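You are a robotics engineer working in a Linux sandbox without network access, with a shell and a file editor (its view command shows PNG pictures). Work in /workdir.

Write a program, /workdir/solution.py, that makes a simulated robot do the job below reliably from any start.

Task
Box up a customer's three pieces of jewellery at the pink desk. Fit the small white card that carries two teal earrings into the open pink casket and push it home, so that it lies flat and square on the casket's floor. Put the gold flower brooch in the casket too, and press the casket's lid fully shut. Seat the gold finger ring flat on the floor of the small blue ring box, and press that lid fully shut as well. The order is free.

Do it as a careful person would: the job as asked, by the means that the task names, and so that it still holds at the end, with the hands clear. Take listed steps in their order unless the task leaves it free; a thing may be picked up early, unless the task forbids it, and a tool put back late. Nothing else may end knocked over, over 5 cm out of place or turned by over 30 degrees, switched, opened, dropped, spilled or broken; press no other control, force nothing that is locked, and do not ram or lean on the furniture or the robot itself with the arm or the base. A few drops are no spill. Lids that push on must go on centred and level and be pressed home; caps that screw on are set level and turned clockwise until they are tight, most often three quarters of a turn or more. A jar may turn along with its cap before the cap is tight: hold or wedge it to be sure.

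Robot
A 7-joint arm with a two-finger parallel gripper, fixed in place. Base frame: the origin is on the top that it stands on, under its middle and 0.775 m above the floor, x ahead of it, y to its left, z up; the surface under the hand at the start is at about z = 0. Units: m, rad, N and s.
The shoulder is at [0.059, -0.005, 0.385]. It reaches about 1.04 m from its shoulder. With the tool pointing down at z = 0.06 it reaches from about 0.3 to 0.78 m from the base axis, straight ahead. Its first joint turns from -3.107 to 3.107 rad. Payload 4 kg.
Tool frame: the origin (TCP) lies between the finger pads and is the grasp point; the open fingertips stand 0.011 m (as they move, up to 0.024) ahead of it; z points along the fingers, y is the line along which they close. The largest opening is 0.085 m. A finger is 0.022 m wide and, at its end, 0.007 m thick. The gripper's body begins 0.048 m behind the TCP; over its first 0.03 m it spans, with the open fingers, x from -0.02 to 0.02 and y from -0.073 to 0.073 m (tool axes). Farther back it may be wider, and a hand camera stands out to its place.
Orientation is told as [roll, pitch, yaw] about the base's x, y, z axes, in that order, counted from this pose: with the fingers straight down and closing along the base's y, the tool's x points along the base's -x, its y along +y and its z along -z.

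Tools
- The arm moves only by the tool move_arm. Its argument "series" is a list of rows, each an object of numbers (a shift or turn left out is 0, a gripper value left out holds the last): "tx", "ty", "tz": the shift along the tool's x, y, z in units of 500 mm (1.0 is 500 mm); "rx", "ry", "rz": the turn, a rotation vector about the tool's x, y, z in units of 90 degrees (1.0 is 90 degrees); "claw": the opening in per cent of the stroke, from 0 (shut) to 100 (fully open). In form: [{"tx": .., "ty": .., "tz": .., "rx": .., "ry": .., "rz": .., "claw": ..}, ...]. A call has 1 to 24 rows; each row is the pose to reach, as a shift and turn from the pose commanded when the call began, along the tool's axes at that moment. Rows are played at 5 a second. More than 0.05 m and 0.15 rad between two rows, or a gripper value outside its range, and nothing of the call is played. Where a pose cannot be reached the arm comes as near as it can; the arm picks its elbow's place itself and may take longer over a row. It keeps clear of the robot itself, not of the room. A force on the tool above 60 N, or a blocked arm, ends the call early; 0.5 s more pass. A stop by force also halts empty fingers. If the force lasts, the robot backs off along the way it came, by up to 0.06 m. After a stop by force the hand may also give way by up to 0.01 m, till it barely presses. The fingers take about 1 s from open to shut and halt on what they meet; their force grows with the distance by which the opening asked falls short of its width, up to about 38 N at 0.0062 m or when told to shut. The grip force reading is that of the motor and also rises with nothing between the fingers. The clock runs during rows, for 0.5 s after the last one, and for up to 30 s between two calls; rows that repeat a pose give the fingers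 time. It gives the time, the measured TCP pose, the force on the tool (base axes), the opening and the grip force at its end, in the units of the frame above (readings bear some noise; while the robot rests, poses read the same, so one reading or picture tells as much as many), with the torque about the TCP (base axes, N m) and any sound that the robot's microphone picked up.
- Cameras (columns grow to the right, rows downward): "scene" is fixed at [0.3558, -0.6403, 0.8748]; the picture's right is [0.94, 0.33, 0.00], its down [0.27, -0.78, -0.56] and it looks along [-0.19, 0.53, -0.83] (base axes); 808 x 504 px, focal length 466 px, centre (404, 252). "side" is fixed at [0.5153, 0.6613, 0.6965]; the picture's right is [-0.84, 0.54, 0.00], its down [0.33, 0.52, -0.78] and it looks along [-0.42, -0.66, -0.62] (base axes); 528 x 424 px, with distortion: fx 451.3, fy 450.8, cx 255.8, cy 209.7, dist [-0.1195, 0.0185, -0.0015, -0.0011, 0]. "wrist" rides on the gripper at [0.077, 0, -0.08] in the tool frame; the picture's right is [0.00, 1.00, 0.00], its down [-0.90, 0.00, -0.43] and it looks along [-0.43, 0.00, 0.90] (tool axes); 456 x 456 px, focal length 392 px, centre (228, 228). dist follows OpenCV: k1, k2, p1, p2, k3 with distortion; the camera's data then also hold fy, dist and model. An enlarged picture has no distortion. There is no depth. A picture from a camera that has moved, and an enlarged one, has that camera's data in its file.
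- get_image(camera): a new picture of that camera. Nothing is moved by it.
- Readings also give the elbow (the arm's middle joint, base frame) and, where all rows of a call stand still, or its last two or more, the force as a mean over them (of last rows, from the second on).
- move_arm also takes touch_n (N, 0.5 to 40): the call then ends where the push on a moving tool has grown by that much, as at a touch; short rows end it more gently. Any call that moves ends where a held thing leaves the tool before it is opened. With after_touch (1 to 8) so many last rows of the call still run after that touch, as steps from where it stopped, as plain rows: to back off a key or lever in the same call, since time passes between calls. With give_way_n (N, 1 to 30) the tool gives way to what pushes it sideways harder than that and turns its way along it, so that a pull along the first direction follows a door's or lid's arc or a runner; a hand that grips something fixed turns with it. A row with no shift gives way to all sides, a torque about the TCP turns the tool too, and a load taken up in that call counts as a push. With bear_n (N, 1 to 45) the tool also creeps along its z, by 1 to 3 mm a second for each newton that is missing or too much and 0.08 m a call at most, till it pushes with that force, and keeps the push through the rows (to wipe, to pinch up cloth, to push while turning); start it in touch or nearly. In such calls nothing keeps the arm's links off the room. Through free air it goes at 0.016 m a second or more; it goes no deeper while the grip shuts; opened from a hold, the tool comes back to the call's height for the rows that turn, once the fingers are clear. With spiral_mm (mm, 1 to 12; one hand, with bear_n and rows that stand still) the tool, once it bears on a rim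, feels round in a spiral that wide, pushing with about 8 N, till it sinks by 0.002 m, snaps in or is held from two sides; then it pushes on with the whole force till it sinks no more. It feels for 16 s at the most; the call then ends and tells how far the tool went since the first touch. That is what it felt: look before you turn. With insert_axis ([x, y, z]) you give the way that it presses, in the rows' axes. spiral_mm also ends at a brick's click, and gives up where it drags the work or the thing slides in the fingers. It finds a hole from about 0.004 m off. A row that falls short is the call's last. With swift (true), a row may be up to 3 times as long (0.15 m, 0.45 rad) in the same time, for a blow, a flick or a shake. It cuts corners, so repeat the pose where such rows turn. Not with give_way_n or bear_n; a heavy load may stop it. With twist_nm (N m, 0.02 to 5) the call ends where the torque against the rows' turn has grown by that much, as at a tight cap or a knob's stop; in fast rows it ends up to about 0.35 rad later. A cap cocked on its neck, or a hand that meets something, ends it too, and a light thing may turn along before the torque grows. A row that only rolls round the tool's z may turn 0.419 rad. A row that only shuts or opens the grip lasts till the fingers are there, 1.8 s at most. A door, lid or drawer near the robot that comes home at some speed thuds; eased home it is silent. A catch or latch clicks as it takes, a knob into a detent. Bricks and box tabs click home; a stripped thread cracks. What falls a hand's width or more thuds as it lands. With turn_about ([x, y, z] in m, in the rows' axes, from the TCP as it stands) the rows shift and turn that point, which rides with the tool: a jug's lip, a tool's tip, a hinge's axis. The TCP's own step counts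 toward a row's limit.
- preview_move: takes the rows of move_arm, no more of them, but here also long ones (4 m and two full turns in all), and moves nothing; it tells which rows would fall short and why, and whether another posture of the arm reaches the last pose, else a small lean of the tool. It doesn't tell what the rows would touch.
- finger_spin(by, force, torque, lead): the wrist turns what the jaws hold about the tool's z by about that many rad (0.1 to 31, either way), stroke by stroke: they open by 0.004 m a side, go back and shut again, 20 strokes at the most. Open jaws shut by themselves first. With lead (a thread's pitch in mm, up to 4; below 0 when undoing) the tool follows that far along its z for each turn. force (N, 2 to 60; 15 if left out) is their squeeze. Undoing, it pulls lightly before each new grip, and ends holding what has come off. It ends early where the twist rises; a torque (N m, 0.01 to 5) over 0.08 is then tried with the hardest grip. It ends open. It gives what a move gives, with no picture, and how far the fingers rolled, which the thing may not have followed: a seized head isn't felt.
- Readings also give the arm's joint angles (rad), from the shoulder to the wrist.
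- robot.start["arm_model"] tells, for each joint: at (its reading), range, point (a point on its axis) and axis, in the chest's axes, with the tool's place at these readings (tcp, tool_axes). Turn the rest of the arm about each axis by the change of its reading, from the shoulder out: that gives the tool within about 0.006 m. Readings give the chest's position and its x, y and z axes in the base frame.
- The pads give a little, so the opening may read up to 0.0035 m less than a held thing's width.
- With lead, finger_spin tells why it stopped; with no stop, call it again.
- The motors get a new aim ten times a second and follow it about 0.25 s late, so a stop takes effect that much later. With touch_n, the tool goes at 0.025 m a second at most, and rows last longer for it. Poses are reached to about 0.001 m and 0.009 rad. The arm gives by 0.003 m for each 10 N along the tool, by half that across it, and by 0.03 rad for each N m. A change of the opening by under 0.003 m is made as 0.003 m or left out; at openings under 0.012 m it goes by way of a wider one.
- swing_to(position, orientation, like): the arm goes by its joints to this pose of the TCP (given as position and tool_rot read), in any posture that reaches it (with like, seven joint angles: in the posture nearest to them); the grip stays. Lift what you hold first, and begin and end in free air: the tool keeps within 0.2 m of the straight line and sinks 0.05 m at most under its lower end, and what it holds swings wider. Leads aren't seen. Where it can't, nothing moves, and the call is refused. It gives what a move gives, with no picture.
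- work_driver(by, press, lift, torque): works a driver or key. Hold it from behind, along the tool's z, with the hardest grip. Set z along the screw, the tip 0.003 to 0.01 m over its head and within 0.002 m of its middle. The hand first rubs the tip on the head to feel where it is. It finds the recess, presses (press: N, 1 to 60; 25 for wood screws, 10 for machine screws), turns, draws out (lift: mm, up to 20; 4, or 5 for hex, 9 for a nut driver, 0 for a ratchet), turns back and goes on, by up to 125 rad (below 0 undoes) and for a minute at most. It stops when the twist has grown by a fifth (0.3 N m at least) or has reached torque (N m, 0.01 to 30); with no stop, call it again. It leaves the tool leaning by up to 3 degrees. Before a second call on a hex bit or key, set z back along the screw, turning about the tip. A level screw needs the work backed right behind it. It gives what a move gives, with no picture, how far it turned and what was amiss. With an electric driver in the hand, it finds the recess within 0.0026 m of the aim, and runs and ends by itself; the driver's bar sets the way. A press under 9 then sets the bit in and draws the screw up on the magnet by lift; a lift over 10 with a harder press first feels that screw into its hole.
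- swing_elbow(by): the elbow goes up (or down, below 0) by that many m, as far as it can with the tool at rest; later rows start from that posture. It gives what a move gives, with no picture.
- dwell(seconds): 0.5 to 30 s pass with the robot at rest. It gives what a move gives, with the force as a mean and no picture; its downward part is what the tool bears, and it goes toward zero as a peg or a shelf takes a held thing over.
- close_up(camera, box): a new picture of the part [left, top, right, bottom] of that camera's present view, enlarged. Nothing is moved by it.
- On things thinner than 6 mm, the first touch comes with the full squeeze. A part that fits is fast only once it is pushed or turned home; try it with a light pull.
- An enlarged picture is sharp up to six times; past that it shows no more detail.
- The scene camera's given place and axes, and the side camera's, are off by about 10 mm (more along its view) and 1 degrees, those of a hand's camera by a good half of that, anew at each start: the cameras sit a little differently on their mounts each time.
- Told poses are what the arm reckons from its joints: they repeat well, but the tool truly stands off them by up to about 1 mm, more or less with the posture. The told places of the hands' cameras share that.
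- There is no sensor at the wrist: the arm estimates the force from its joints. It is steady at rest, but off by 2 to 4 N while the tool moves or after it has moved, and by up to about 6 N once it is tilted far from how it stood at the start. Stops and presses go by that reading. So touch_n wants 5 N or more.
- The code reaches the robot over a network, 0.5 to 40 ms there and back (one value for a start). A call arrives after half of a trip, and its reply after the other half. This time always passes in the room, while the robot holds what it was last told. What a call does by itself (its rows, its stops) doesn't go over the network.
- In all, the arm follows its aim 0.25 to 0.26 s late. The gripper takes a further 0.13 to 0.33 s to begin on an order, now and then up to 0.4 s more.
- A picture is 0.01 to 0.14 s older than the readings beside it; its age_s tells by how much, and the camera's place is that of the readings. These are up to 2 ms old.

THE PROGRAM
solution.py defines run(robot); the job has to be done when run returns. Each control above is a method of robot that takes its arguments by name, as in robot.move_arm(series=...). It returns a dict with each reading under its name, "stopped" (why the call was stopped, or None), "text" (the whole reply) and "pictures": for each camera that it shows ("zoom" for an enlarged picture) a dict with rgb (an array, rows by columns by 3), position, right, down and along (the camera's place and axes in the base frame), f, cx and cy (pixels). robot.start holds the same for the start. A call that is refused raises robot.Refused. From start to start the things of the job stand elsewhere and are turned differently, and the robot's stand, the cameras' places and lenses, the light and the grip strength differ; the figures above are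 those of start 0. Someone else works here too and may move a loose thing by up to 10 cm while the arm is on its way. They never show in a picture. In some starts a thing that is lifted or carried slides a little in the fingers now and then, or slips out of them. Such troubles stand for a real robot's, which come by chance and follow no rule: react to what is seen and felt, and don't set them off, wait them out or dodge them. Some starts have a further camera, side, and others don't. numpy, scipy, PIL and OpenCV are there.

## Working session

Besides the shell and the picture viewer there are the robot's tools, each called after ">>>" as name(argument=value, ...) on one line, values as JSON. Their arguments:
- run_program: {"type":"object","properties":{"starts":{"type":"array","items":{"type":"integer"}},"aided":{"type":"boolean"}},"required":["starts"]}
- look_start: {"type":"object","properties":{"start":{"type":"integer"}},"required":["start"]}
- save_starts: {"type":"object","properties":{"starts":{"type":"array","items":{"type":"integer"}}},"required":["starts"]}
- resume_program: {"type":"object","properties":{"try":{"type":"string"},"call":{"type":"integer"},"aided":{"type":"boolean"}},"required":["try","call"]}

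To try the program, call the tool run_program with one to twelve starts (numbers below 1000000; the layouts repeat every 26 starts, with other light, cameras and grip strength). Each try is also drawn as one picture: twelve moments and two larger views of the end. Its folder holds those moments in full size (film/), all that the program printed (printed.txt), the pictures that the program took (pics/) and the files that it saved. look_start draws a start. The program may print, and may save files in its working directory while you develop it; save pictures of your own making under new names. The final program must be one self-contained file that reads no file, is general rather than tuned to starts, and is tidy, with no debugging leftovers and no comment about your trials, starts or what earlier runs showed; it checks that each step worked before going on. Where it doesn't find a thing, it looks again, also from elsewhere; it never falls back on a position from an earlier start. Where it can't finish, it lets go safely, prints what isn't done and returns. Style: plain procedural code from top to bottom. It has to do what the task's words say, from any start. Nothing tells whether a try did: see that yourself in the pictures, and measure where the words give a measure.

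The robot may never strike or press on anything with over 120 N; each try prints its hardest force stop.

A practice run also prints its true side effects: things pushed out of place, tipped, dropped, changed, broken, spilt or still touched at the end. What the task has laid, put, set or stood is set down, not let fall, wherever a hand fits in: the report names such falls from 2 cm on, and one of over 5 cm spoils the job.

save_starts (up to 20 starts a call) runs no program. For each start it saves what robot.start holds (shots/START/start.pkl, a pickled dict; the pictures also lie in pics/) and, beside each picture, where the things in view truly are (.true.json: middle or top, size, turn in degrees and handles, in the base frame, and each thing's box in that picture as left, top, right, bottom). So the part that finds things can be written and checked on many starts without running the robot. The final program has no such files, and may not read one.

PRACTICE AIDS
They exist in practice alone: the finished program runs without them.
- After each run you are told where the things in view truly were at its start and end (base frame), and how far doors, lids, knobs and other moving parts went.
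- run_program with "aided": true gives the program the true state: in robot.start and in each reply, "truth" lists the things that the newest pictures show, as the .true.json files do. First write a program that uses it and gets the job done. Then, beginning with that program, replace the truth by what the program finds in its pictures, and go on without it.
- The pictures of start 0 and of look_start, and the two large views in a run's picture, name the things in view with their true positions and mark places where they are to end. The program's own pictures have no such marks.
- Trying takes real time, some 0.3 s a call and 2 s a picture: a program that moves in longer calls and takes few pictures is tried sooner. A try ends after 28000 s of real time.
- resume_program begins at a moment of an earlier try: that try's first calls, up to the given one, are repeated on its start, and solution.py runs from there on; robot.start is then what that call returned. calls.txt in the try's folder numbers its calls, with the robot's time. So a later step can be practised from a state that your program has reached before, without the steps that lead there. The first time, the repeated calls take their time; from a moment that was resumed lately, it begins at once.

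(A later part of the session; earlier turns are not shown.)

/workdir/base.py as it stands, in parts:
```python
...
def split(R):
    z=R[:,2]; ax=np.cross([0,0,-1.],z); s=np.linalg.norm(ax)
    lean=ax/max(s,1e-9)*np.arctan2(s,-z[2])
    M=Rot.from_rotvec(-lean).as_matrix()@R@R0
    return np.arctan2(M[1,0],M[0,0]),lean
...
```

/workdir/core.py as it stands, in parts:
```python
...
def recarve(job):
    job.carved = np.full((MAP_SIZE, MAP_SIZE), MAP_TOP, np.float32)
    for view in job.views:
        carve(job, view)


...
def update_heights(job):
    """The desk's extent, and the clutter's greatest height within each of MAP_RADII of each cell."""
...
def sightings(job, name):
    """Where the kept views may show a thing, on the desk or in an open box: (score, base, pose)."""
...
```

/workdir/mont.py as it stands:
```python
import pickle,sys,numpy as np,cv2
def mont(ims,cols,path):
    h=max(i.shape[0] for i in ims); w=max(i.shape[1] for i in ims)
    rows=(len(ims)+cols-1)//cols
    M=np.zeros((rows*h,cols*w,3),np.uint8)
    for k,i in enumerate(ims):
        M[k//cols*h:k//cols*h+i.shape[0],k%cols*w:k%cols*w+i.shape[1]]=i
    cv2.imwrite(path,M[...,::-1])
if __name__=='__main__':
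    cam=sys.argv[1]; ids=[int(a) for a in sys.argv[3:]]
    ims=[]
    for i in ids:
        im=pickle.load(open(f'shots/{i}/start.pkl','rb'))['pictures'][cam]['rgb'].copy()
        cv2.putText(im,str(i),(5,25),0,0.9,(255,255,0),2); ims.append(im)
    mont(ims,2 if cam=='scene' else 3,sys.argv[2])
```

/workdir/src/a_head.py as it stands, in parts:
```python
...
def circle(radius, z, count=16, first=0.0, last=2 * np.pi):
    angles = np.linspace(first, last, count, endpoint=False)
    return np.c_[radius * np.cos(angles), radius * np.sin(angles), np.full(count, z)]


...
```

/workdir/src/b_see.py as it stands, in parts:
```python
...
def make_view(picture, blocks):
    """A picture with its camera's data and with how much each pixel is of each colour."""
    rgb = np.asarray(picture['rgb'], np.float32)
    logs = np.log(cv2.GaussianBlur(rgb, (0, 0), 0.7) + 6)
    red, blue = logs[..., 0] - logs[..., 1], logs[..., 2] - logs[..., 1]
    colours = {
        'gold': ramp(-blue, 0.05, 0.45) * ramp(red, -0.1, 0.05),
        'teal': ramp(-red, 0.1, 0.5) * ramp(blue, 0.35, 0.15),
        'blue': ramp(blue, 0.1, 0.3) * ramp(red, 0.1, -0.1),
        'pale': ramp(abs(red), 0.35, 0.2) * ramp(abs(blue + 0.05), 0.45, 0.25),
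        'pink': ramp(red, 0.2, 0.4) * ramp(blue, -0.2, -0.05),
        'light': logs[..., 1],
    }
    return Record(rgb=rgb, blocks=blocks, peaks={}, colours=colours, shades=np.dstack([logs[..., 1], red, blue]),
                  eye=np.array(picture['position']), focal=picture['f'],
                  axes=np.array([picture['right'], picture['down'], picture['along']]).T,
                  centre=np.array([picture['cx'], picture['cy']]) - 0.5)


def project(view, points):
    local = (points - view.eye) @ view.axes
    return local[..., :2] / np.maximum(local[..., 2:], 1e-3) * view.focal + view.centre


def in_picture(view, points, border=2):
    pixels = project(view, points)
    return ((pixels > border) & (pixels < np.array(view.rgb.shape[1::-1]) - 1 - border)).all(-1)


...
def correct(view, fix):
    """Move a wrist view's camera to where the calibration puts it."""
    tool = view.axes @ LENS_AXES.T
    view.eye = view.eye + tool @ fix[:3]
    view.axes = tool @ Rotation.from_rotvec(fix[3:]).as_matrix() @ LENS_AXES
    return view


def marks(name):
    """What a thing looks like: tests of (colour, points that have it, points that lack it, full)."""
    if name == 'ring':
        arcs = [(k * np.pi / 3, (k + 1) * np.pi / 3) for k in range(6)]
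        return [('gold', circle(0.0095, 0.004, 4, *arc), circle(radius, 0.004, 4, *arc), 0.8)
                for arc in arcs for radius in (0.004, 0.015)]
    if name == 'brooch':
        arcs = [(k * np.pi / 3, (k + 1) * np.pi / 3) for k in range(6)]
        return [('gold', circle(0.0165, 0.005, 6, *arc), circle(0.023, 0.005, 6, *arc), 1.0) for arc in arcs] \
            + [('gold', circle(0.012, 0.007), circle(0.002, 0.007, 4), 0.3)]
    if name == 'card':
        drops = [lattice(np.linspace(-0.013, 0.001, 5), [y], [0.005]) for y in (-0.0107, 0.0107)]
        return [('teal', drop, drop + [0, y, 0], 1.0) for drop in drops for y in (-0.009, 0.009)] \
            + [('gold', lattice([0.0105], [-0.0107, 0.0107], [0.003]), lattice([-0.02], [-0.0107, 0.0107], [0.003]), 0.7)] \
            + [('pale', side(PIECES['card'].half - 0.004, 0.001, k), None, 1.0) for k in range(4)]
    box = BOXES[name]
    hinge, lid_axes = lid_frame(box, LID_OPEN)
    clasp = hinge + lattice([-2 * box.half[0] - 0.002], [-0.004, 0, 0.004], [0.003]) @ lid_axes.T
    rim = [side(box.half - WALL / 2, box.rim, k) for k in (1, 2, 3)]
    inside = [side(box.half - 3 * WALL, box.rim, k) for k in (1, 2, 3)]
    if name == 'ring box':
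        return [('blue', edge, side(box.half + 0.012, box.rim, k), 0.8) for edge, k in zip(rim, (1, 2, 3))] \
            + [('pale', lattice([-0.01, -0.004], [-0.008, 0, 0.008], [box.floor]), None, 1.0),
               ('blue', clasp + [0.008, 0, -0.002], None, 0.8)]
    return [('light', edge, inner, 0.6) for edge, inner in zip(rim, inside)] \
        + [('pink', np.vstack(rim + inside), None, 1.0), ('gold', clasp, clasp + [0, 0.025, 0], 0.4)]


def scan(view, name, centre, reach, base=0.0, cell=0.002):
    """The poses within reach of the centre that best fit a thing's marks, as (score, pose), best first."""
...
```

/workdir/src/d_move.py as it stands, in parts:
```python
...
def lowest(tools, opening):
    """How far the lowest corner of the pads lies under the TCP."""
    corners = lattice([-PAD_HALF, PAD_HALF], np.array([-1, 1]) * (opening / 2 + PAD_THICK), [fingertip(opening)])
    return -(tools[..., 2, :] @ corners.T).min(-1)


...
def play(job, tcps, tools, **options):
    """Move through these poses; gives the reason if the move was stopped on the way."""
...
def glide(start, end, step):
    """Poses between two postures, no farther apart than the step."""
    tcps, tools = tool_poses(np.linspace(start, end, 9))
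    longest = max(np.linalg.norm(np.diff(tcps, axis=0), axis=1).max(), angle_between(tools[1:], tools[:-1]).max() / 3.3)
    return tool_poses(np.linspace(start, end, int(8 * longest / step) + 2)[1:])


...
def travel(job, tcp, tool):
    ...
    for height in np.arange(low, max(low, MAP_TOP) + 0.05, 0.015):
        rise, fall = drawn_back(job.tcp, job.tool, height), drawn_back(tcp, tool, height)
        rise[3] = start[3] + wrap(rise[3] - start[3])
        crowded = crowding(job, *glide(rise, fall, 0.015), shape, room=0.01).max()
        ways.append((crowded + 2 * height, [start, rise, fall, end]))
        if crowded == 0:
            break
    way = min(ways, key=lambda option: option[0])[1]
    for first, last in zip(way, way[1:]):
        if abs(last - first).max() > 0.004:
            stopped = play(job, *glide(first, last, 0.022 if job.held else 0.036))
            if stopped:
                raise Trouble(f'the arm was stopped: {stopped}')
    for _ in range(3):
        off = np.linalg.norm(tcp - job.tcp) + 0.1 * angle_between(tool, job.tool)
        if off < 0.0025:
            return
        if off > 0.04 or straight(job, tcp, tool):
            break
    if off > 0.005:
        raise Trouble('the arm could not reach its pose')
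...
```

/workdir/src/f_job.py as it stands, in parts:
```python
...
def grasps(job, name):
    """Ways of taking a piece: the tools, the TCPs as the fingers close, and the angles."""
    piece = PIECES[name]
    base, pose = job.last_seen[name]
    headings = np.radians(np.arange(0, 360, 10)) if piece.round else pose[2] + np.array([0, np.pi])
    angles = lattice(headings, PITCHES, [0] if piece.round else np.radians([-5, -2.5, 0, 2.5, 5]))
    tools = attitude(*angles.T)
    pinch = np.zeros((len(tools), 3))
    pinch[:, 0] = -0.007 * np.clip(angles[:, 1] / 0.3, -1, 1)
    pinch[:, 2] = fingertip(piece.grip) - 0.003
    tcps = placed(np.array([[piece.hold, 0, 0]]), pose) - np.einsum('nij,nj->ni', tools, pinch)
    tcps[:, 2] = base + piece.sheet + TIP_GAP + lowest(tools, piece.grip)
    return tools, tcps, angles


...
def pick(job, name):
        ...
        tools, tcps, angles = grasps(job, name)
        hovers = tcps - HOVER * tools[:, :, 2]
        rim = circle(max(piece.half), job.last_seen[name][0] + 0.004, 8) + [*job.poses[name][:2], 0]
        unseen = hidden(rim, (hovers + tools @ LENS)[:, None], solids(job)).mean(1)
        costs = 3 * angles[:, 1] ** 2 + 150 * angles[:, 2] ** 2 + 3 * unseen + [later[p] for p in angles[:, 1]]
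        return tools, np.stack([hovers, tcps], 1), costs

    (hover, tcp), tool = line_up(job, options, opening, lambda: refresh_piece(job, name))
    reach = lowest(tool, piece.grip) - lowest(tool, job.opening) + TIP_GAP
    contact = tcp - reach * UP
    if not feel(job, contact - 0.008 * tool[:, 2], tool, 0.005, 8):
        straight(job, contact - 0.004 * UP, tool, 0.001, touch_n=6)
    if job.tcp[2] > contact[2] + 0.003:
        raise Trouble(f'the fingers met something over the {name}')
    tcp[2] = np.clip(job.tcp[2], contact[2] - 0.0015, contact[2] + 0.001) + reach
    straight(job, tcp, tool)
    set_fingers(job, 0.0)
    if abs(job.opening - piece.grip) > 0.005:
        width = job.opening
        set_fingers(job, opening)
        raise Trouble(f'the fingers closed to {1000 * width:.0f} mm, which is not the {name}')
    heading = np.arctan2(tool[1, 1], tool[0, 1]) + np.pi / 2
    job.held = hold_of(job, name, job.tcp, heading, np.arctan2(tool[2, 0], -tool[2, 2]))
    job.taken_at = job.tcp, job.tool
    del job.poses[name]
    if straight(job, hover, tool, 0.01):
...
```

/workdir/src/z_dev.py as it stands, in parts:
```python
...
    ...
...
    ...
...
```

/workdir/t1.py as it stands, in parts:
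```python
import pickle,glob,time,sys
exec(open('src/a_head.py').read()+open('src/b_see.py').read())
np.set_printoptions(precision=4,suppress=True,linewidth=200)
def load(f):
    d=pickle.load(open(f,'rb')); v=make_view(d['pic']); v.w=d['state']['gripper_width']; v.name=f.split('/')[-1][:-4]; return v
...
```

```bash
                                       *[np.radians(np.arange(-15, 16, 5))] * 2).T
        tools = attitude(heading, pitch, roll)
        hinge, lid_axes = lid_frame(box, np.linspace(LID_OPEN, 0.15, 9))
        arc = hinge + lid_axes @ [-1.5 * box.half[0], 0, box.lid]
        behind = arc[0] + [0.015, 0, 0]
        way = placed(np.vstack([behind + [0, 0, HOVER], behind, arc]), pose)
        backward = turn('z', pose[2])[:, 0]
        front = abs(backward @ tools)[:, :2] @ [PAD_HALF, PAD_THICK]
        offsets = np.outer(front, backward) - fingertip(0) * tools[:, :, 2] * [1, 1, 0] + np.outer(lowest(tools, 0), UP)
        costs = 5 * (pitch ** 2 + roll ** 2) + 0.5 * (1 + np.cos(heading - pose[2])) + 3 * ramp(backward @ tools[:, :, 2].T, 0, 0.3)
        return tools, way + offsets[:, None], costs

    route, tool = line_up(job, options, 0.0, lambda: refresh_box(job, name), without=name)
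    if feel(job, route[1], tool, 0.005, 7):
        raise Trouble(f'the fingers met something behind the lid of the {name}')
    arc = np.vstack([np.linspace(a, b, 4)[1:] for a, b in zip(route[1:], route[2:])])
    for tcps in (arc[:12], arc[12:]):
        play(job, tcps, np.array([tool] * len(tcps)), touch_n=12)
    home = box.rim + 0.001 + box.lid + lowest(tool, 0)
    pressed = straight(job, np.r_[route[-1, :2], home - 0.008], tool, 0.001, touch_n=LID_PUSH)
    off = job.tcp[2] - home
    straight(job, job.tcp + HOVER * UP, tool, 0.01)
    if not pressed or abs(off) > 0.002:
        raise Trouble(f'the lid of the {name} is not shut')
    job.lids[name] = 0.0


def back_off(job):
    """After trouble, draw the hand up out of whatever it is near."""
    if job.tcp[2] < 0.12:
        straight(job, job.tcp + 0.02 * UP, job.tool, 0.005, touch_n=15)
        straight(job, job.tcp - 0.05 * job.tool[:, 2], job.tool, 0.01, touch_n=15)


def put_back(job):
    """Set the piece in the fingers down where it was taken from."""
    tcp, tool = job.taken_at
    travel(job, tcp + HOVER * UP, tool)
    feel(job, tcp - 0.003 * UP, tool, 0.003)
    let_go(job)


def attempt(job, step, *names, tries=5):
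    """Carry out a step, afresh and in another way after each trouble; tells whether it was done."""
    job.tried = []
    for _ in range(tries):
        job.chosen = None
        try:
            step(job, *names)
            return True
        except Trouble as trouble:
            print(f'{step.__name__}: {trouble}')
            if job.chosen is not None:
                job.tried.append(job.chosen)
        try:
            back_off(job)
        except Trouble as trouble:
            print(f'{step.__name__}: {trouble}')
    return False


def withdraw(job):
    start = posture(job.tcp, job.tool)
    start[2] = max(start[2], 0.28)
    travel(job, *(values[0] for values in tool_poses(start[None])))


def run(robot):
    job = Record(robot=robot, fix=np.zeros(6), views=[], poses={}, last_seen={}, held=None, looked_from=[],
                 lids={name: LID_OPEN for name in BOXES}, heights=[])
    note(job, robot.start)
    recarve(job)
    if not attempt(job, survey, tries=2):
        print('Not done: the desk could not be surveyed, so nothing was packed.')
        return
    for name in BOXES:
        attempt(job, find, name, tries=1)
    recarve(job)
    for name in PIECES:
        attempt(job, find, name, tries=1)
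    undone = []
    for box in BOXES:
        missing = []
        for name in (name for name in PIECES if PIECES[name].box == box):
            if not attempt(job, pack, name):
                missing.append(f'the {name} is not packed')
                if job.held:
                    attempt(job, put_back, tries=2)
        if missing or not attempt(job, shut, box, tries=3):
            undone += missing + [f'the {box} is not shut']
    attempt(job, withdraw, tries=2)
    print('Not done: ' + '; '.join(undone) + '.' if undone else 'All three pieces are packed and both lids are shut.')
E
python3 - <<'E'
s=open('src/a_head.py').read()
a=s.index("# The pieces:"); b=s.index("# The map of")
s=s[:a]+'''# The pieces: x runs along the card towards its lettering. The pads come down at the opening, stay
# over the sheet, take the piece at hold on its x and stand grip apart; push (N) sends it home.
PIECES = {
    'ring': Record(box='ring box', half=np.array([0.012, 0.012]), round=True,
                   opening=0.036, sheet=0.0, hold=0.0, grip=0.022, push=8),
    'brooch': Record(box='casket', half=np.array([0.020, 0.020]), round=True,
                     opening=0.054, sheet=0.0, hold=0.0, grip=0.038, push=0),
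    'card': Record(box='casket', half=np.array([0.0325, 0.025]), round=False,
                   opening=0.044, sheet=0.001, hold=-0.007, grip=0.030, push=15),
}
PITCHES = np.radians(np.arange(-35, 36, 5))
TIP_GAP = 0.0012
RELEASE = 0.004
PUSH_FACE = 0.008
CARD_SHIFT = 0.018
LID_PUSH = 18

'''+s[b:]
open('src/a_head.py','w').write(s)
E
cat > src/z_dev.py <<'E'


# ======================= dev logging =======================
import pickle, time as _time
np.set_printoptions(precision=4, suppress=True, linewidth=200)
_D = Record(n=0, truth={}, t=0, calls=0, job=None, t0=_time.time(), log=open('log.txt', 'w'))
_N = {'ring': 'finger ring', 'brooch': 'flower brooch', 'card': 'drop earring card', 'casket': 'pink trinket casket', 'ring box': 'blue ring box'}
def _log(*a):
    print('%3d %5.1f' % (_D.calls, _D.t), *a, file=_D.log, flush=True)
_print = print
def print(*a, **k):
    if 'file' in k: return _print(*a, **k)
    _print('[%d]' % _D.calls, *a); _log('PRINT', *a)
def _true(name):
    t = _D.truth.get(_N[name])
    if t: 
        c = t.get('centre', t.get('top')); return np.array([c[0], c[1], np.radians(t['yaw'] + 90)]), c[2], t.get('tilt')
def _err(name, pose):
    t = _true(name)
    return '' if t is None or pose is None else 'err %s z%.3f' % (np.r_[(pose - t[0])[:2] * 1000, np.degrees(wrap(pose[2] - t[0][2]))].round(1), t[1])
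class _Robot:
    def __init__(self, r): self.r = r; self.start = r.start; self.Refused = r.Refused
    def __getattr__(self, k):
        def f(**kw):
            rep = getattr(self.r, k)(**kw); _D.calls += 1; _D.t = rep.get('time', _D.t)
            for t in rep.get('truth') or []: _D.truth[t['name']] = t
            if k in ('get_image', 'close_up'):
                j = _D.job; pic = dict(list(rep['pictures'].values())[0])
                pickle.dump(dict(pic=pic, kind=k, truth=rep.get('truth'), **{a: getattr(j, a, None) for a in ('fix', 'tcp', 'tool', 'opening', 'poses', 'lids', 'last_seen', 'tint')}, held=j.held and vars(j.held), blocks=hand_blocks(j)), open('v%03d.pkl' % _D.calls, 'wb'))
            else:
                _log('   ', k[:4], len(kw.get('series', [])), {a: b for a, b in kw.items() if a != 'series'} or '', np.array(rep['position']), 'w', rep['gripper_width'], 'F', np.array(rep['ft_force']).round(1), 'q', np.array(rep['joint angles']).round(2), (rep['stopped'] or '')[:70], rep.get('sound', ''))
            return rep
        return f
def _wrap(name, after):
    f = globals()[name]
    def g(*a, **k):
        r = f(*a, **k); after(r, *a, **k); return r
    g.__name__ = name; globals()[name] = g
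def _enter(name):
    f = globals()[name]
    def g(job, *a, **k):
        _D.job = job; _log('>>', name, *[x for x in a if isinstance(x, str)]); return f(job, *a, **k)
    g.__name__ = name; globals()[name] = g
def _scan(r, view, name, centre, reach, base=0.0, cell=0.002):
    if cell < 0.002: _log('  scan', name, 'score %.2f' % r[0][0], r[0][1], _err(name, r[0][1]))
_wrap('scan', _scan)
_wrap('fit_edges', lambda r, view, name, pose, *a, **k: _log('  edges', name, 'crisp %.2f' % r[1], 'moved', np.r_[(r[0] - pose)[:2] * 1000, np.degrees(r[0][2] - pose[2])].round(1), _err(name, r[0])))
_wrap('calibrate', lambda r, *a: _log('  fix', r))
def _choose(r, job, tools, routes, costs, shape, without=None):
    import sys
    if sys._getframe(2).f_code.co_name == 'pick': return
    if r[1] is None: return _log('  choose none')
    T = tools[r[1]]; q = posture(routes[r[1], -1], T)
    _log('  choose %.2f own %.2f' % (r[0], costs[r[1]]), 'crowd', crowding(job, routes[r[1]], T[None], shape, without=without).round(2), 'head %.0f pitch %.0f roll %.0f' % tuple(np.degrees([np.arctan2(T[1, 1], T[0, 1]) + np.pi / 2, np.arctan2(T[2, 0], -T[2, 2]), np.arcsin(-T[2, 1])])), 'r %.3f az %.0f tw %.0f' % (q[0], np.degrees(q[1]), np.degrees(q[3])))
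_wrap('choose', _choose)
for _n in ('survey', 'find', 'pick', 'place', 'lies_well', 'nudge_brooch', 'shut', 'back_off', 'put_back', 'withdraw'): _enter(_n)
_run = run
def run(robot):
    for t in robot.start.get('truth') or []: _D.truth[t['name']] = t
    try: _run(_Robot(robot))
    finally:
        j = _D.job
        pickle.dump({a: getattr(j, a, None) for a in ('carved', 'desk', 'heights', 'poses', 'last_seen', 'fix', 'tint')}, open('map.pkl', 'wb'))
        _log('real %.0fs' % (_time.time() - _D.t0))
E
cat > build.sh <<'E'
#!/bin/bash
cd /workdir; cat src/[a-f]_*.py > core.py
if [ "$1" = dev ]; then cat core.py src/z_dev.py $2 > solution.py; else cp core.py solution.py; fi
python3 -c "import solution"
E
chmod +x build.sh; ./build.sh dev
cat > t2.py <<'E'
import pickle,time
from core import *
np.set_printoptions(precision=4,suppress=True,linewidth=200)
TR={5:{'card':(.226,-.248,np.radians(-45)),'brooch':(.238,.109,0),'ring':(.446,-.231,0),'casket':(.2828,-.099,np.pi/4),'ring box':(.4031,-.1909,-np.pi/4)},
    1:{'card':(-.051,-.179,np.radians(110)),'brooch':(.285,-.185,0),'ring':(.023,-.313,0),'casket':(.13,-.27,0),'ring box':(.15,-.42,-np.pi/2)}}
def show_map(job,k=2):
    h=job.heights[0]; im=cv2.applyColorMap((np.sqrt(h/MAP_TOP)*255).astype(np.uint8),cv2.COLORMAP_TURBO)[...,::-1].copy(); im[h==0]=(90,90,90); im[(h==0)&(job.carved==0)]=255; im[~job.desk]//=3
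    for n,p in job.poses.items(): cv2.circle(im,tuple(((p[1::-1]+MAP_HALF)/CELL).round().astype(int).tolist()),2,(255,0,255),-1)
    i,j=np.nonzero(job.desk); ci,cj=int((i.min()+i.max())/2),int((j.min()+j.max())/2); im=np.pad(im,((125,125),(125,125),(0,0)))[ci:ci+250,cj:cj+250]
    return cv2.resize(im[::-1,::-1],None,fx=k,fy=k,interpolation=cv2.INTER_NEAREST)
if __name__=='__main__':
  ims=[]; ms=[]
  for s in (5,1):
    job=Record(poses={n:np.array(p) for n,p in TR[s].items()},lids={n:LID_OPEN for n in BOXES},held=None,views=[],tried=[],heights=[])
    for k in range(9):
        d=pickle.load(open('runs/006_start%d/sv%d.pkl'%(s,k),'rb')); note(job,d['state']); job.views.append(make_view(d['pic'],hand_blocks(job)))
    V=job.views; fix=calibrate(V,job.opening); job.tint=np.median([desk_tint(v) for v in V],0); print(job.tint)
    for v in V: correct(v,fix)
    t=time.time(); recarve(job); update_heights(job); print(time.time()-t); ims.append(show_map(job))
    for k in (1,2,3,6):
        im=V[k].rgb.copy(); b=bare_desk(job,V[k])>0; im[b]=im[b]*[0.3,1,0.3]+[0,40,0]; ms.append(cv2.resize(im.clip(0,255).astype(np.uint8),(250,250)))
    job.last_seen={n:(0.0,p) for n,p in job.poses.items()}
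    q=posture(job.tcp,job.tool); print(q,tool_poses(q[None])[0]-job.tcp,angle_between(tool_poses(q[None])[1][0],job.tool))
  cv2.imwrite('v/a.png',np.vstack([np.hstack(ims),np.hstack(ms[:4]),np.hstack(ms[4:])])[...,::-1])
E
python3 t2.py
```

```text
[4.7755 0.5597 0.0922]
0.6628806591033936
[ 0.3299 -1.1198  0.3398  0.0023  0.4223  0.0055] [[0. 0. 0.]] 0.0
[4.8124 0.5496 0.0811]
0.7061536312103271
[ 0.3297 -2.0189  0.34    0.0042  0.4196  0.0054] [[-0.  0.  0.]] 0.0
```

View /workdir/v/a.png

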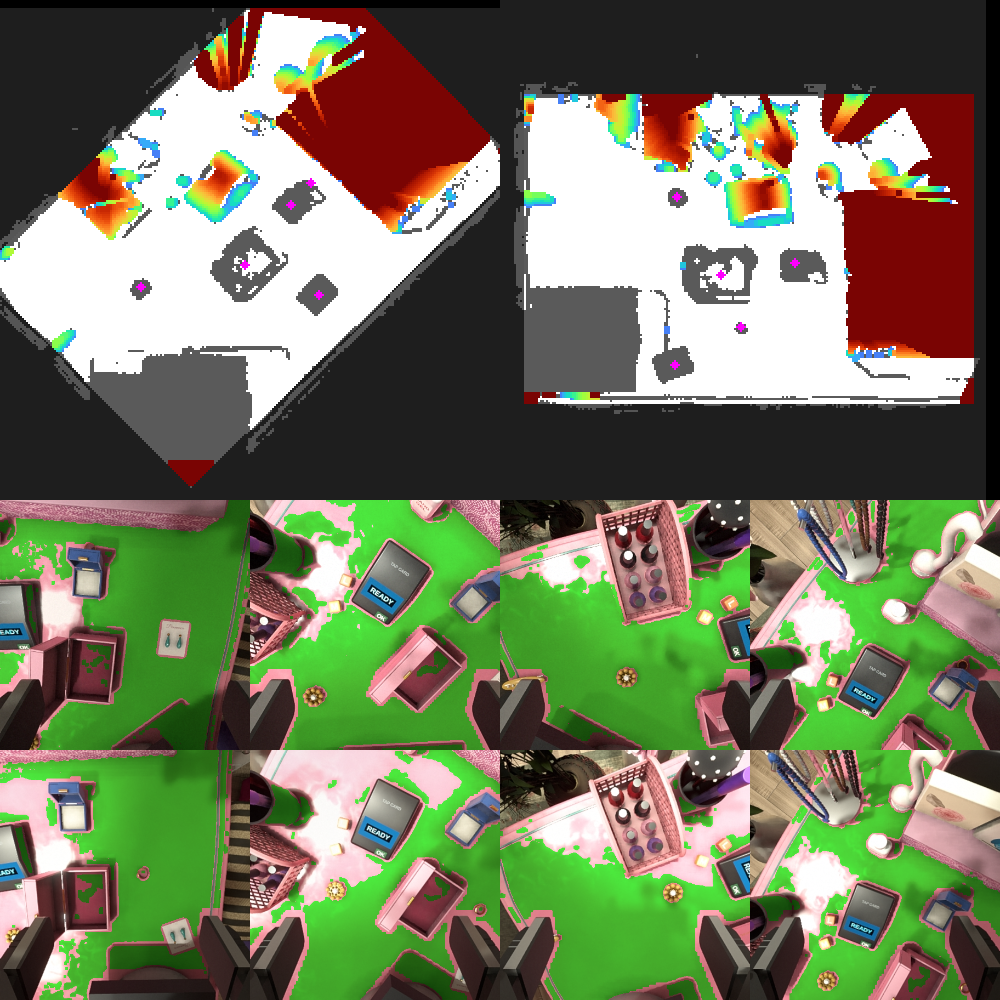

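>>> run_program(starts=[10], aided=true)

```text
start 10: the program ran to its end; ended at 1200 s after 784 calls; force stops 0; side effects: blue ring box was pushed out of place; size marker was pushed out of place; picture: runs/008_start10/film.png
truly, at the start (base frame, m): drop earring card middle [0.316, -0.262, 0.005], turned 145.0 degrees; pink trinket casket top [0.283, -0.099, 0.024], turned -45.0 degrees; flower brooch middle [0.294, 0.181, 0.005], turned 44.0 degrees; pink trinket casket lid middle [0.327, -0.055, 0.078], turned to 100.0 degrees (shut 0.0, open 100.0); finger ring middle [0.263, -0.226, 0.003], turned 102.0 degrees; blue ring box top [0.403, -0.191, 0.012], turned -135.0 degrees; blue ring box lid middle [0.431, -0.219, 0.043], turned to 100.0 degrees (shut 0.0, open 100.0); rose picture tile middle [0.586, -0.229, 0.14], turned -127.0 degrees; hand gel cap middle [0.569, -0.11, 0.097], turned -135.0 degrees; wire bead necklace middle [0.667, -0.097, 0.163], turned -115.0 degrees; wire bead necklace middle [0.676, -0.077, 0.172], turned -115.0 degrees; wire bead necklace middle [0.643, -0.03, 0.163], turned 155.0 degrees; owl picture tile middle [0.509, -0.306, 0.14], turned -138.0 degrees; wire bead necklace middle [0.7, -0.026, 0.181], turned 65.0 degrees; hand gel bottle middle [0.569, -0.11, 0.05], turned -135.0 degrees; wire bead necklace middle [0.733, -0.073, 0.172], turned -25.0 degrees
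truly, at the end (base frame, m): drop earring card middle [0.295, -0.111, 0.029], turned -44.0 degrees; pink trinket casket top [0.283, -0.099, 0.024], turned -45.0 degrees; flower brooch middle [0.295, 0.182, 0.005], turned 46.0 degrees; pink trinket casket lid middle [0.327, -0.055, 0.078], turned to 100.0 degrees (shut 0.0, open 100.0); finger ring middle [0.263, -0.226, 0.003], turned 102.0 degrees; blue ring box top [0.281, 0.172, 0.022], turned -37.0 degrees; blue ring box lid middle [0.306, 0.204, 0.053], turned to 100.0 degrees (shut 0.0, open 100.0); trinket casket middle [0.283, -0.099, 0.02], turned -45.0 degrees; card terminal ok key middle [0.389, -0.031, 0.02], slid to -0.0 (shut 0.0, open 0.003); card terminal middle [0.442, -0.046, 0.021], turned -127.0 degrees; owl picture tile middle [0.509, -0.306, 0.14], turned -138.0 degrees; marker cap middle [0.497, 0.113, 0.164], turned -135.0 degrees; hand gel cap middle [0.569, -0.11, 0.097], turned -135.0 degrees; church picture tile middle [0.431, -0.384, 0.14], turned -133.0 degrees; lace box lid middle [0.492, -0.306, 0.082], turned -133.0 degrees; rose picture tile middle [0.586, -0.229, 0.14], turned -127.0 degrees
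truly, parts that move: pink trinket casket lid turns from 0 (shut) to 100 (open) degrees: 100 at the start, 100 to 100 on the way, 100 at the end; blue ring box lid turns from 0 (shut) to 100 (open) degrees: 100 at the start, 99.8 to 100 on the way, 100 at the end; card terminal ok key slides from 0 (shut) to 3 (open) mm: -0 at the start, -0 to -0 on the way, -0 at the end; cash register seven key slides from 0 (shut) to 3 (open) mm: -0 at the start, -0 to -0 on the way, -0 at the end; cash register four key slides from 0 (shut) to 3 (open) mm: -0 at the start, -0 to -0 on the way, -0 at the end; cash register eight key slides from 0 (shut) to 3 (open) mm: -0 at the start, -0 to -0 on the way, -0 at the end; cash register one key slides from 0 (shut) to 3 (open) mm: -0 at the start, -0 to -0 on the way, -0 at the end; cash register two key slides from 0 (shut) to 3 (open) mm: -0 at the start, -0 to -0 on the way, -0 at the end
[81] pack: the ring does not lie well in the ring box
[83] pack: the arm could not reach its pose
[119] pack: things did not stay where they were seen
[162] pack: things did not stay where they were seen
[194] pack: things did not stay where they were seen
[311] pack: the brooch was not found
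[421] pack: the brooch was not found
[533] pack: the brooch was not found
[644] pack: the brooch was not found
[756] pack: the brooch was not found
[784] Not done: the ring is not packed; the ring box is not shut; the brooch is not packed; the casket is not shut.
```

```bash
cd /workdir; grep -v '     move\|     dwel' runs/008_start10/log.txt | head -70 | cut -c1-190; tail -1 runs/008_start10/log.txt
```

```text
  0   0.0 >> survey
 26  31.4   fix [-0.0043  0.0022  0.0072  0.0101  0.0001 -0.0131]
 26  31.4 >> find ring box
 26  31.4   choose 0.00 own 0.00 crowd [0.] head 270 pitch 15 roll -0 r 0.349 az -10 tw -80
 29  37.7   scan ring box score 1.18 [ 0.4023 -0.1905  5.4978] err [-0.7  0.5  0. ] z0.012
 29  37.7   edges ring box crisp 0.80 moved [-0.2 -0.5  0.4] err [-0.9 -0.   0.4] z0.012
 29  37.7 >> find casket
 29  37.7   choose 0.01 own 0.00 crowd [0.] head 255 pitch 15 roll -0 r 0.256 az 6 tw -111
 32  42.1   scan casket score 1.32 [ 0.2812 -0.0973  0.7854] err [-1.8  1.7  0. ] z0.024
 32  42.1   edges casket crisp 0.78 moved [ 0.7 -1.1  0.3] err [-1.2  0.6  0.3] z0.024
 32  42.1 >> find ring
 32  42.1   choose 0.03 own 0.00 crowd [0.] head -75 pitch 15 roll -0 r 0.360 az 29 tw -104
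 35  45.1   scan ring score 0.85 [0.41   0.0498 0.    ] err [147.  275.8 168. ] z0.003
 35  45.1 >> find brooch
 35  45.1   choose 0.03 own 0.00 crowd [0.] head -45 pitch 15 roll -0 r 0.310 az 62 tw -107
 38  47.1   scan brooch score 0.81 [0.2921 0.1805 0.    ] err [  -1.9   -0.5 -134. ] z0.005
 38  47.1 >> find card
 38  47.1   choose 0.03 own 0.00 crowd [0.] head -15 pitch 15 roll -0 r 0.261 az -61 tw 46
 42  56.0   scan card score 1.01 [ 0.3171 -0.2639  4.1015] err [ 1.1 -1.9  0. ] z0.005
 42  56.0   edges card crisp 0.91 moved [-0.9 -0.4  0.2] err [ 0.2 -2.3  0.2] z0.005
 42  56.0 >> pick ring
 42  56.0   choose 2.06 own 2.05 crowd [0. 0.] head -20 pitch 10 roll -0 r 0.307 az 13 tw -33
 46  61.6   scan ring score 0.83 [0.4084 0.0514 0.    ] err [145.4 277.4 168. ] z0.003
 54  74.5 >> place ring
 54  74.5   choose 10.20 own 0.60 crowd [0.  1.6] head -45 pitch 10 roll -0 r 0.340 az -27 tw -18
 58  80.1   edges ring box crisp 0.86 moved [-0.9 -2.2 -0.1] err [-1.8 -2.3  0.3] z0.012
 66  94.4 >> lies_well ring
 67  94.4   scan ring score 0.05 [ 0.3816 -0.1787  0.    ] err [118.6  47.3 168. ] z0.003
 68  94.4 >> find ring
 68  94.4   choose 0.00 own 0.00 crowd [0.] head -45 pitch 15 roll -0 r 0.266 az -22 tw -23
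 72  96.7   scan ring score 0.03 [ 0.3812 -0.2139  0.    ] err [118.2  12.1 168. ] z0.003
 72  96.7   choose 0.00 own 0.00 crowd [0.] head -45 pitch 15 roll -0 r 0.293 az 29 tw -74
 75  99.0   scan ring score 0.03 [0.3891 0.0297 0.    ] err [126.1 255.7 168. ] z0.003
 75  99.0   choose 0.44 own 0.42 crowd [0.] head -46 pitch 5 roll -12 r 0.432 az 21 tw -67
 78 100.4   scan ring score 0.03 [0.3891 0.0297 0.    ] err [126.1 255.7 168. ] z0.003
 78 100.4   choose 0.23 own 0.19 crowd [0.] head 3 pitch 15 roll 12 r 0.279 az -18 tw 20
 81 102.9   scan ring score 0.86 [0.4547 0.0269 0.    ] err [191.7 252.9 168. ] z0.003
 81 102.9 PRINT pack: the ring does not lie well in the ring box
 81 102.9 >> back_off
 81 102.9 >> pick ring
 81 102.9   choose 3.17 own 2.96 crowd [0. 0.] head 250 pitch 20 roll -0 r 0.449 az 16 tw -126
 83 108.8 PRINT pack: the arm could not reach its pose
 83 108.8 >> back_off
 85 112.8 >> pick ring
 85 112.8   choose 3.29 own 2.98 crowd [0. 0.] head 220 pitch 20 roll -0 r 0.486 az 11 tw -151
 90 117.7   scan ring score 0.05 [0.4747 0.0453 0.    ] err [211.7 271.3 168. ] z0.003
 91 117.7 >> find ring
 91 117.7   choose 0.06 own 0.00 crowd [0.] head -75 pitch 15 roll -0 r 0.392 az 23 tw -98
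 95 121.6   scan ring score 0.77 [0.4531 0.0257 0.    ] err [190.1 251.7 168. ] z0.003
 95 121.6   choose 3.32 own 2.98 crowd [0. 0.] head 220 pitch 20 roll -0 r 0.484 az 11 tw -151
 98 125.7   scan ring score 0.05 [0.4715 0.0453 0.    ] err [208.5 271.3 168. ] z0.003
 99 125.7 >> find ring
 99 125.7   choose 0.06 own 0.00 crowd [0.] head -75 pitch 15 roll -0 r 0.390 az 23 tw -98
103 129.7   scan ring score 0.71 [0.4531 0.0261 0.    ] err [190.1 252.1 168. ] z0.003
103 129.7   choose 3.32 own 2.98 crowd [0. 0.] head 220 pitch 20 roll -0 r 0.484 az 11 tw -151
106 133.7   scan ring score 0.05 [0.4727 0.0441 0.    ] err [209.7 270.1 168. ] z0.003
107 133.7 >> find ring
107 133.7   choose 0.06 own 0.00 crowd [0.] head -75 pitch 15 roll -0 r 0.391 az 23 tw -98
111 137.7   scan ring score 0.71 [0.4535 0.0257 0.    ] err [190.5 251.7 168. ] z0.003
111 137.7   choose 3.32 own 2.98 crowd [0. 0.] head 220 pitch 20 roll -0 r 0.484 az 11 tw -151
114 141.7   scan ring score 0.05 [0.4719 0.0429 0.    ] err [208.9 268.9 168. ] z0.003
115 141.7 >> find ring
115 141.7   choose 0.06 own 0.00 crowd [0.] head -75 pitch 15 roll -0 r 0.391 az 23 tw -98
119 145.6   scan ring score 0.72 [0.4535 0.0257 0.    ] err [190.5 251.7 168. ] z0.003
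119 145.6 PRINT pack: things did not stay where they were seen
119 145.6 >> back_off
119 145.6 >> pick ring
119 145.6   choose 4.01 own 3.05 crowd [0. 0.] head 220 pitch 10 roll -0 r 0.439 az 8 tw -148
122 150.0   scan ring score 0.04 [0.4719 0.0429 0.    ] err [208.9 268.9 168. ] z0.003
123 150.0 >> find ring
784 1200.3 real 1287s
```

```bash
cd /workdir; awk '$1>=46 && $1<=84' runs/008_start10/log.txt | grep '    move\|    dwel' | cut -c1-200; cat > sv.py <<'E'
import sys,pickle,numpy as np,cv2,glob
from mont import mont
# sv.py cols size run:call ...
cols,size=int(sys.argv[1]),int(sys.argv[2]); ims=[]
for a in sys.argv[3:]:
    r,cs=a.split(':'); d=glob.glob('runs/'+r+'*')[0]
    for c in cs.split(','):
        im=cv2.resize(np.asarray(pickle.load(open(d+'/v%03d.pkl'%int(c),'rb'))['pic']['rgb']),(size,size),interpolation=cv2.INTER_AREA)
        cv2.putText(im,r+':'+c,(4,16),0,0.5,(255,255,0),1); ims.append(im)
mont(ims,cols,'v/a.png')
E
ls runs/008_start10/v0*.pkl | head -50 | xargs -n1 basename | tr '\n' ' '; python3 sv.py 4 300 008:35,38,46,58,67,68,72,81
```

```text
 47  62.4     move 1  [0.3984 0.0552 0.0908] w 0.0365 F [ 1.2 -0.7  0.3] q [ 0.39  0.7   0.2   2.37  0.4  -0.08 -1.  ]  
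 48  64.7     move 12 {'touch_n': 8} [0.4036 0.053  0.0555] w 0.0365 F [-1.2 -0.6 -0.8] q [ 0.39  0.82  0.21  2.35  0.38 -0.17 -0.98] stopped in row 9: the force on the tool changed by as much as was 
 49  66.4     move 6 {'touch_n': 8} [0.4045 0.0531 0.0512] w 0.0359 F [-2.4 -1.7  1.6] q [ 0.4   0.83  0.22  2.34  0.37 -0.17 -0.99]  
 50  67.7     move 4 {'touch_n': 8} [0.4075 0.0517 0.0323] w 0.0365 F [-1.1 -0.7  2.2] q [ 0.4   0.9   0.23  2.33  0.36 -0.24 -0.97]  
 51  70.8     move 12 {'touch_n': 6} [0.408  0.0521 0.0244] w 0.0365 F [-1.4  1.4  1.9] q [ 0.41  0.92  0.24  2.32  0.35 -0.24 -0.97] stopped in row 12: the force on the tool changed by as much as was
 52  71.5     move 1  [0.4086 0.0508 0.0264] w 0.0365 F [-1.2  1.   0.6] q [ 0.41  0.92  0.24  2.32  0.35 -0.24 -0.97]  
 53  72.6     move 1  [0.4086 0.0508 0.0265] w 0.0264 F [-1.2  0.8  1. ] q [ 0.41  0.92  0.24  2.32  0.35 -0.24 -0.97]  
 54  74.5     move 7  [0.3981 0.0546 0.0915] w 0.0264 F [-1.6  1.6 -1.7] q [ 0.38  0.69  0.19  2.37  0.37 -0.06 -0.96]  
 55  75.9     move 4  [0.3861 0.0593 0.1668] w 0.0264 F [-0.7 -0.3 -2.2] q [ 0.32  0.43  0.07  2.36  0.34  0.22 -0.93]  
 56  79.0     move 13  [ 0.3927 -0.1835  0.1654] w 0.0264 F [-0.4  1.5 -1.4] q [-0.52  0.49 -0.07  2.22  0.3   0.28 -0.6 ]  
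 57  80.1     move 3  [ 0.4022 -0.1914  0.1037] w 0.0264 F [-0.3  0.8  1.7] q [-0.43  0.68  0.05  2.22  0.33  0.08 -0.64]  
 59  80.9     move 1  [ 0.402  -0.1934  0.1034] w 0.0264 F [-0.3  0.8  0.3] q [-0.46  0.68  0.03  2.21  0.33  0.1  -0.63]  
 60  84.4     move 15 {'touch_n': 7} [ 0.4007 -0.193   0.0449] w 0.0264 F [-1.  -1.3  2.8] q [-0.4   0.85  0.11  2.22  0.32 -0.09 -0.63]  
 61  87.1     move 12 {'touch_n': 6} [ 0.4016 -0.194   0.0386] w 0.0264 F [-2.4 -1.2  2.2] q [-0.38  0.87  0.12  2.22  0.31 -0.11 -0.63] stopped in row 11: the force on the tool changed by as much as 
 62  88.2     dwel 0 {'seconds': 0.6} [ 0.4015 -0.194   0.0386] w 0.0264 F [-2.1 -1.4  2. ] q [-0.38  0.87  0.12  2.22  0.31 -0.11 -0.63]  
 63  89.9     move 13 {'touch_n': 8} [ 0.4013 -0.1939  0.0386] w 0.0264 F [-2.5 -1.5  2.4] q [-0.38  0.87  0.12  2.22  0.31 -0.11 -0.63] stopped in row 6: the force on the tool changed by as much as w
 64  91.0     dwel 0 {'seconds': 0.6} [ 0.4014 -0.194   0.0386] w 0.0264 F [-2.7 -1.5  2.1] q [-0.38  0.87  0.12  2.22  0.31 -0.11 -0.63]  
 65  92.1     move 1  [ 0.4015 -0.1941  0.0385] w 0.0296 F [-2.1 -1.9  1.2] q [-0.38  0.87  0.12  2.22  0.31 -0.11 -0.63]  
 66  94.4     move 9  [ 0.4015 -0.1934  0.1035] w 0.0296 F [-0.9 -0.9 -2.1] q [-0.44  0.68  0.05  2.22  0.31  0.08 -0.61]  
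 69  95.8     move 4  [ 0.3869 -0.1798  0.2165] w 0.0296 F [-1.7  0.4 -1.5] q [-0.53  0.35 -0.09  2.19  0.23  0.44 -0.53]  
 70  96.7     move 2  [ 0.3633 -0.1555  0.2445] w 0.0296 F [-0.3 -2.2 -1.3] q [-0.45  0.2  -0.06  2.31  0.26  0.41 -0.63]  
 73  99.0     move 8  [0.3706 0.0883 0.2326] w 0.0296 F [ 1.5 -2.2 -0.7] q [ 0.41  0.28 -0.13  2.25  0.52  0.61 -1.75]  
 76 100.4     move 3  [0.4361 0.0933 0.2331] w 0.0296 F [-2.2 -0.4 -1.1] q [ 0.24  0.52 -0.18  1.82  0.29  0.99 -1.38]  
 79 102.9     move 9  [ 0.4028 -0.0241  0.2297] w 0.0296 F [-0.5  1.5 -1.3] q [-0.94  0.38 -0.78  2.3   0.02  0.35  0.24]  
 82 107.5     move 18  [0.4789 0.0933 0.2193] w 0.0296 F [-0.5  1.  -0.6] q [ 0.52  0.66  0.21  1.63  0.15  1.09 -2.35]  
 83 108.8     move 4  [0.4776 0.0548 0.1173] w 0.0296 F [ 1.4  1.2 57.1] q [ 0.4   0.77  0.18  1.85  0.16  0.65 -2.33]  
 84 110.3     move 5 {'touch_n': 15} [0.4707 0.0531 0.1216] w 0.0296 F [ 0.2  1.2 25.2] q [ 0.44  0.77  0.2   1.83  0.16  0.71 -2.34]  
v004.pkl v006.pkl v008.pkl v010.pkl v012.pkl v014.pkl v016.pkl v018.pkl v020.pkl v022.pkl v024.pkl v026.pkl v028.pkl v029.pkl v031.pkl v032.pkl v034.pkl v035.pkl v037.pkl v038.pkl v041.pkl v042.pkl v046.pkl v058.pkl v067.pkl v068.pkl v071.pkl v072.pkl v074.pkl v075.pkl v077.pkl v078.pkl v080.pkl v081.pkl v090.pkl v091.pkl v094.pkl v095.pkl v098.pkl v099.pkl 
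```

View /workdir/v/a.png

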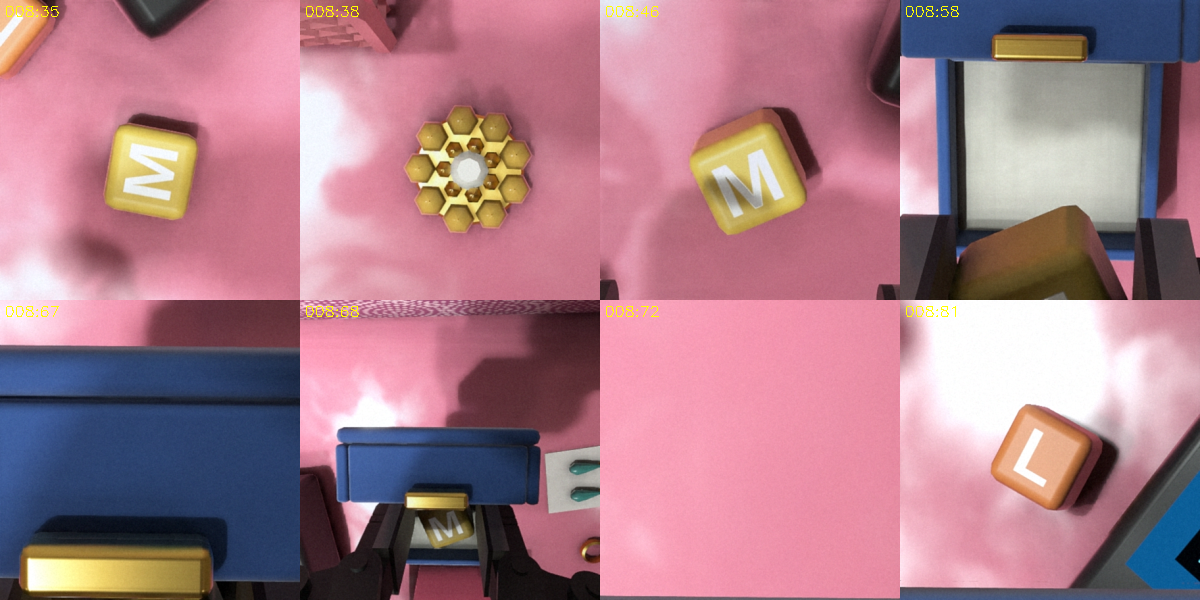

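```bash
cd /workdir
python3 - <<'E'
import re
s=open('src/b_see.py').read()
s=s.replace("""        return [('gold', circle(0.0095, 0.004, 4, *arc), circle(radius, 0.004, 4, *arc), 0.8)
                for arc in arcs for radius in (0.004, 0.015)]
""","""        hole = np.vstack([circle(0.002, 0.004, 4), circle(0.0045, 0.004, 10)])
        return [('gold', circle(0.0095, 0.004, 4, *arc), circle(0.0145, 0.004, 4, *arc), 0.8) for arc in arcs] \\
            + [('plain', hole, None, 0.9)] * 3
""")
s=s.replace("""        'light': logs[..., 1],
    }
""","""        'light': logs[..., 1],
    }
    colours['plain'] = 1.4 - 3 * np.maximum(colours['gold'], 0.15)
""")
open('src/b_see.py','w').write(s)
s=open('src/a_head.py').read()
s=s.replace("opening=0.036, sheet=0.0, hold","opening=0.036, gap=0.0022, hold").replace("opening=0.054, sheet=0.0, hold","opening=0.054, gap=0.0012, hold").replace("sheet=0.001","gap=0.0022").replace("TIP_GAP = 0.0012\n","")
s=s.replace("stay\n# over the sheet, take","close\n# at the gap over the desk, take")
open('src/a_head.py','w').write(s)
s=open('src/f_job.py').read()
s=s.replace("base + piece.sheet + TIP_GAP + lowest","base + piece.gap + lowest")
s=s.replace("""    reach = lowest(tool, piece.grip) - lowest(tool, job.opening) + TIP_GAP
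""","""    reach = lowest(tool, piece.grip) - lowest(tool, job.opening) + piece.gap - 0.001 * (name == 'card')
""")
s=s.replace("if abs(job.opening - piece.grip) > 0.005:","if abs(job.opening - piece.grip) > 0.14 * piece.grip:")
open('src/f_job.py','w').write(s)
s=open('src/d_move.py').read()
s=s.replace("""    for first, last in zip(way, way[1:]):
        if abs(last - first).max() > 0.004:
            stopped = play(job, *glide(first, last, 0.022 if job.held else 0.036))
""","""    for first, last in zip(way, way[1:]):
        if abs(last - first).max() > 0.004:
            careful = job.held or last[2] < min(first[2] - 0.004, 0.2)
            stopped = play(job, *glide(first, last, 0.016 if careful else 0.036))
""")
open('src/d_move.py','w').write(s)
E
./build.sh dev
cat > ev.py <<'E'
import sys,pickle,glob,re
from core import *
np.set_printoptions(precision=3,suppress=True,linewidth=200)
N={'ring': 'finger ring', 'brooch': 'flower brooch', 'card': 'drop earring card', 'casket': 'pink trinket casket', 'ring box': 'blue ring box'}
def loadv(f,fix=None):
    d=pickle.load(open(f,'rb')); v=make_view(d['pic'],d['blocks']); v.d=d
    return correct(v,d['fix'] if fix is None else fix)
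def truth(run):
    import json
    s=int(run.rstrip('/').split('start')[1])%26; T={}
    for f in glob.glob(f'shots/{s}/pics/*.true.json'):
        for t in json.load(open(f))['things']: T[t['name']]=t
    return {n:np.array([*T[k].get('centre',T[k].get('top'))[:2],np.radians(T[k]['yaw']+90)]) for n,k in N.items()}
def survey_views(run):
    L=open(run+'/log.txt').read(); n=int(re.search(r'(\d+) +\S+ +fix',L).group(1)); m=pickle.load(open(run+'/map.pkl','rb'))
    return [loadv(f,m['fix']) for f in sorted(glob.glob(run+'/v*.pkl')) if int(f[-7:-4])<=n],m
if __name__=='__main__':
  for run in sys.argv[1:]:
    run=glob.glob('runs/'+run+'*')
    for r in sorted(run):
        V,m=survey_views(r); T=truth(r); job=Record(views=V,poses={},lids={},tint=m['tint']); recarve(job); update_heights(job); o=r[5:]+' n=%d'%len(V)
        for n in N:
            S=sightings(job,n); good=sorted([s for s,b,p in S if np.linalg.norm(p[:2]-T[n][:2])<0.012]+[0,0])[::-1]; bad=max([(s,tuple(p[:2].round(2).tolist())) for s,b,p in S if np.linalg.norm(p[:2]-T[n][:2])>0.03]+[(0,0)])
            o+=' | %s %.2f %.2f / %.2f%s'%(n[-4:],good[0],good[1],bad[0],bad[1] if bad[0]>0.4 else '')
        print(o)
E
python3 ev.py 008; python3 - <<'E'
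from ev import *
for c,p in ((35,(.41,.05)),(46,(.408,.051)),(81,(.4547,.0269))):
    print(scan(loadv('runs/008_start10/v%03d.pkl'%c),'ring',p,0.02,0,0.0004)[0])
for s,p in ((5,(.446,-.231)),(1,(.023,-.313))):
    print(scan(make_view(pickle.load(open('runs/006_start%d/ring1.pkl'%s,'rb'))['pic'],[]),'ring',p,0.02,0,0.0004)[0])
E
```

```text
008_start10 n=12 | ring 0.37 0.33 / 0.74(0.41, 0.05) | ooch 0.91 0.90 / 0.08 | card 0.80 0.76 / 0.19 | sket 0.91 0.88 / 0.76(0.41, 0.18) |  box 0.85 0.84 / 0.59(0.43, -0.22)
(np.float64(0.7501755356788635), array([0.411, 0.05 , 0.   ]))
(np.float64(0.6521755456924438), array([0.408, 0.052, 0.   ]))
(np.float64(0.8448862433433533), array([0.455, 0.027, 0.   ]))
(np.float64(1.1408960819244385), array([ 0.443, -0.237,  0.   ]))
(np.float64(1.1280452013015747), array([ 0.023, -0.31 ,  0.   ]))
```

```bash
cd /workdir; python3 - <<'E'
from ev import *
from mont import mont
V,m=survey_views('runs/008_start10'); ims=[];g=[]
for P in ((.263,-.226,0.004),(.41,.05,0.004),(.4547,.0269,.004)):
    k=0
    for v in V:
        if in_picture(v,np.array(P),20) and k<(5 if P[1]<0 else 2):
            k+=1; x,y=project(v,np.array(P)).round().astype(int); c=lambda a:cv2.resize(a[y-20:y+20,x-20:x+20],(160,160),interpolation=cv2.INTER_NEAREST)
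            ims.append(c(v.rgb).astype(np.uint8)); g.append(np.dstack([c(np.clip(128-v.shades[...,2]*250,0,255))]*3).astype(np.uint8))
mont(ims+g,len(ims),'v/a.png')
E
```

```text
(no output)
```

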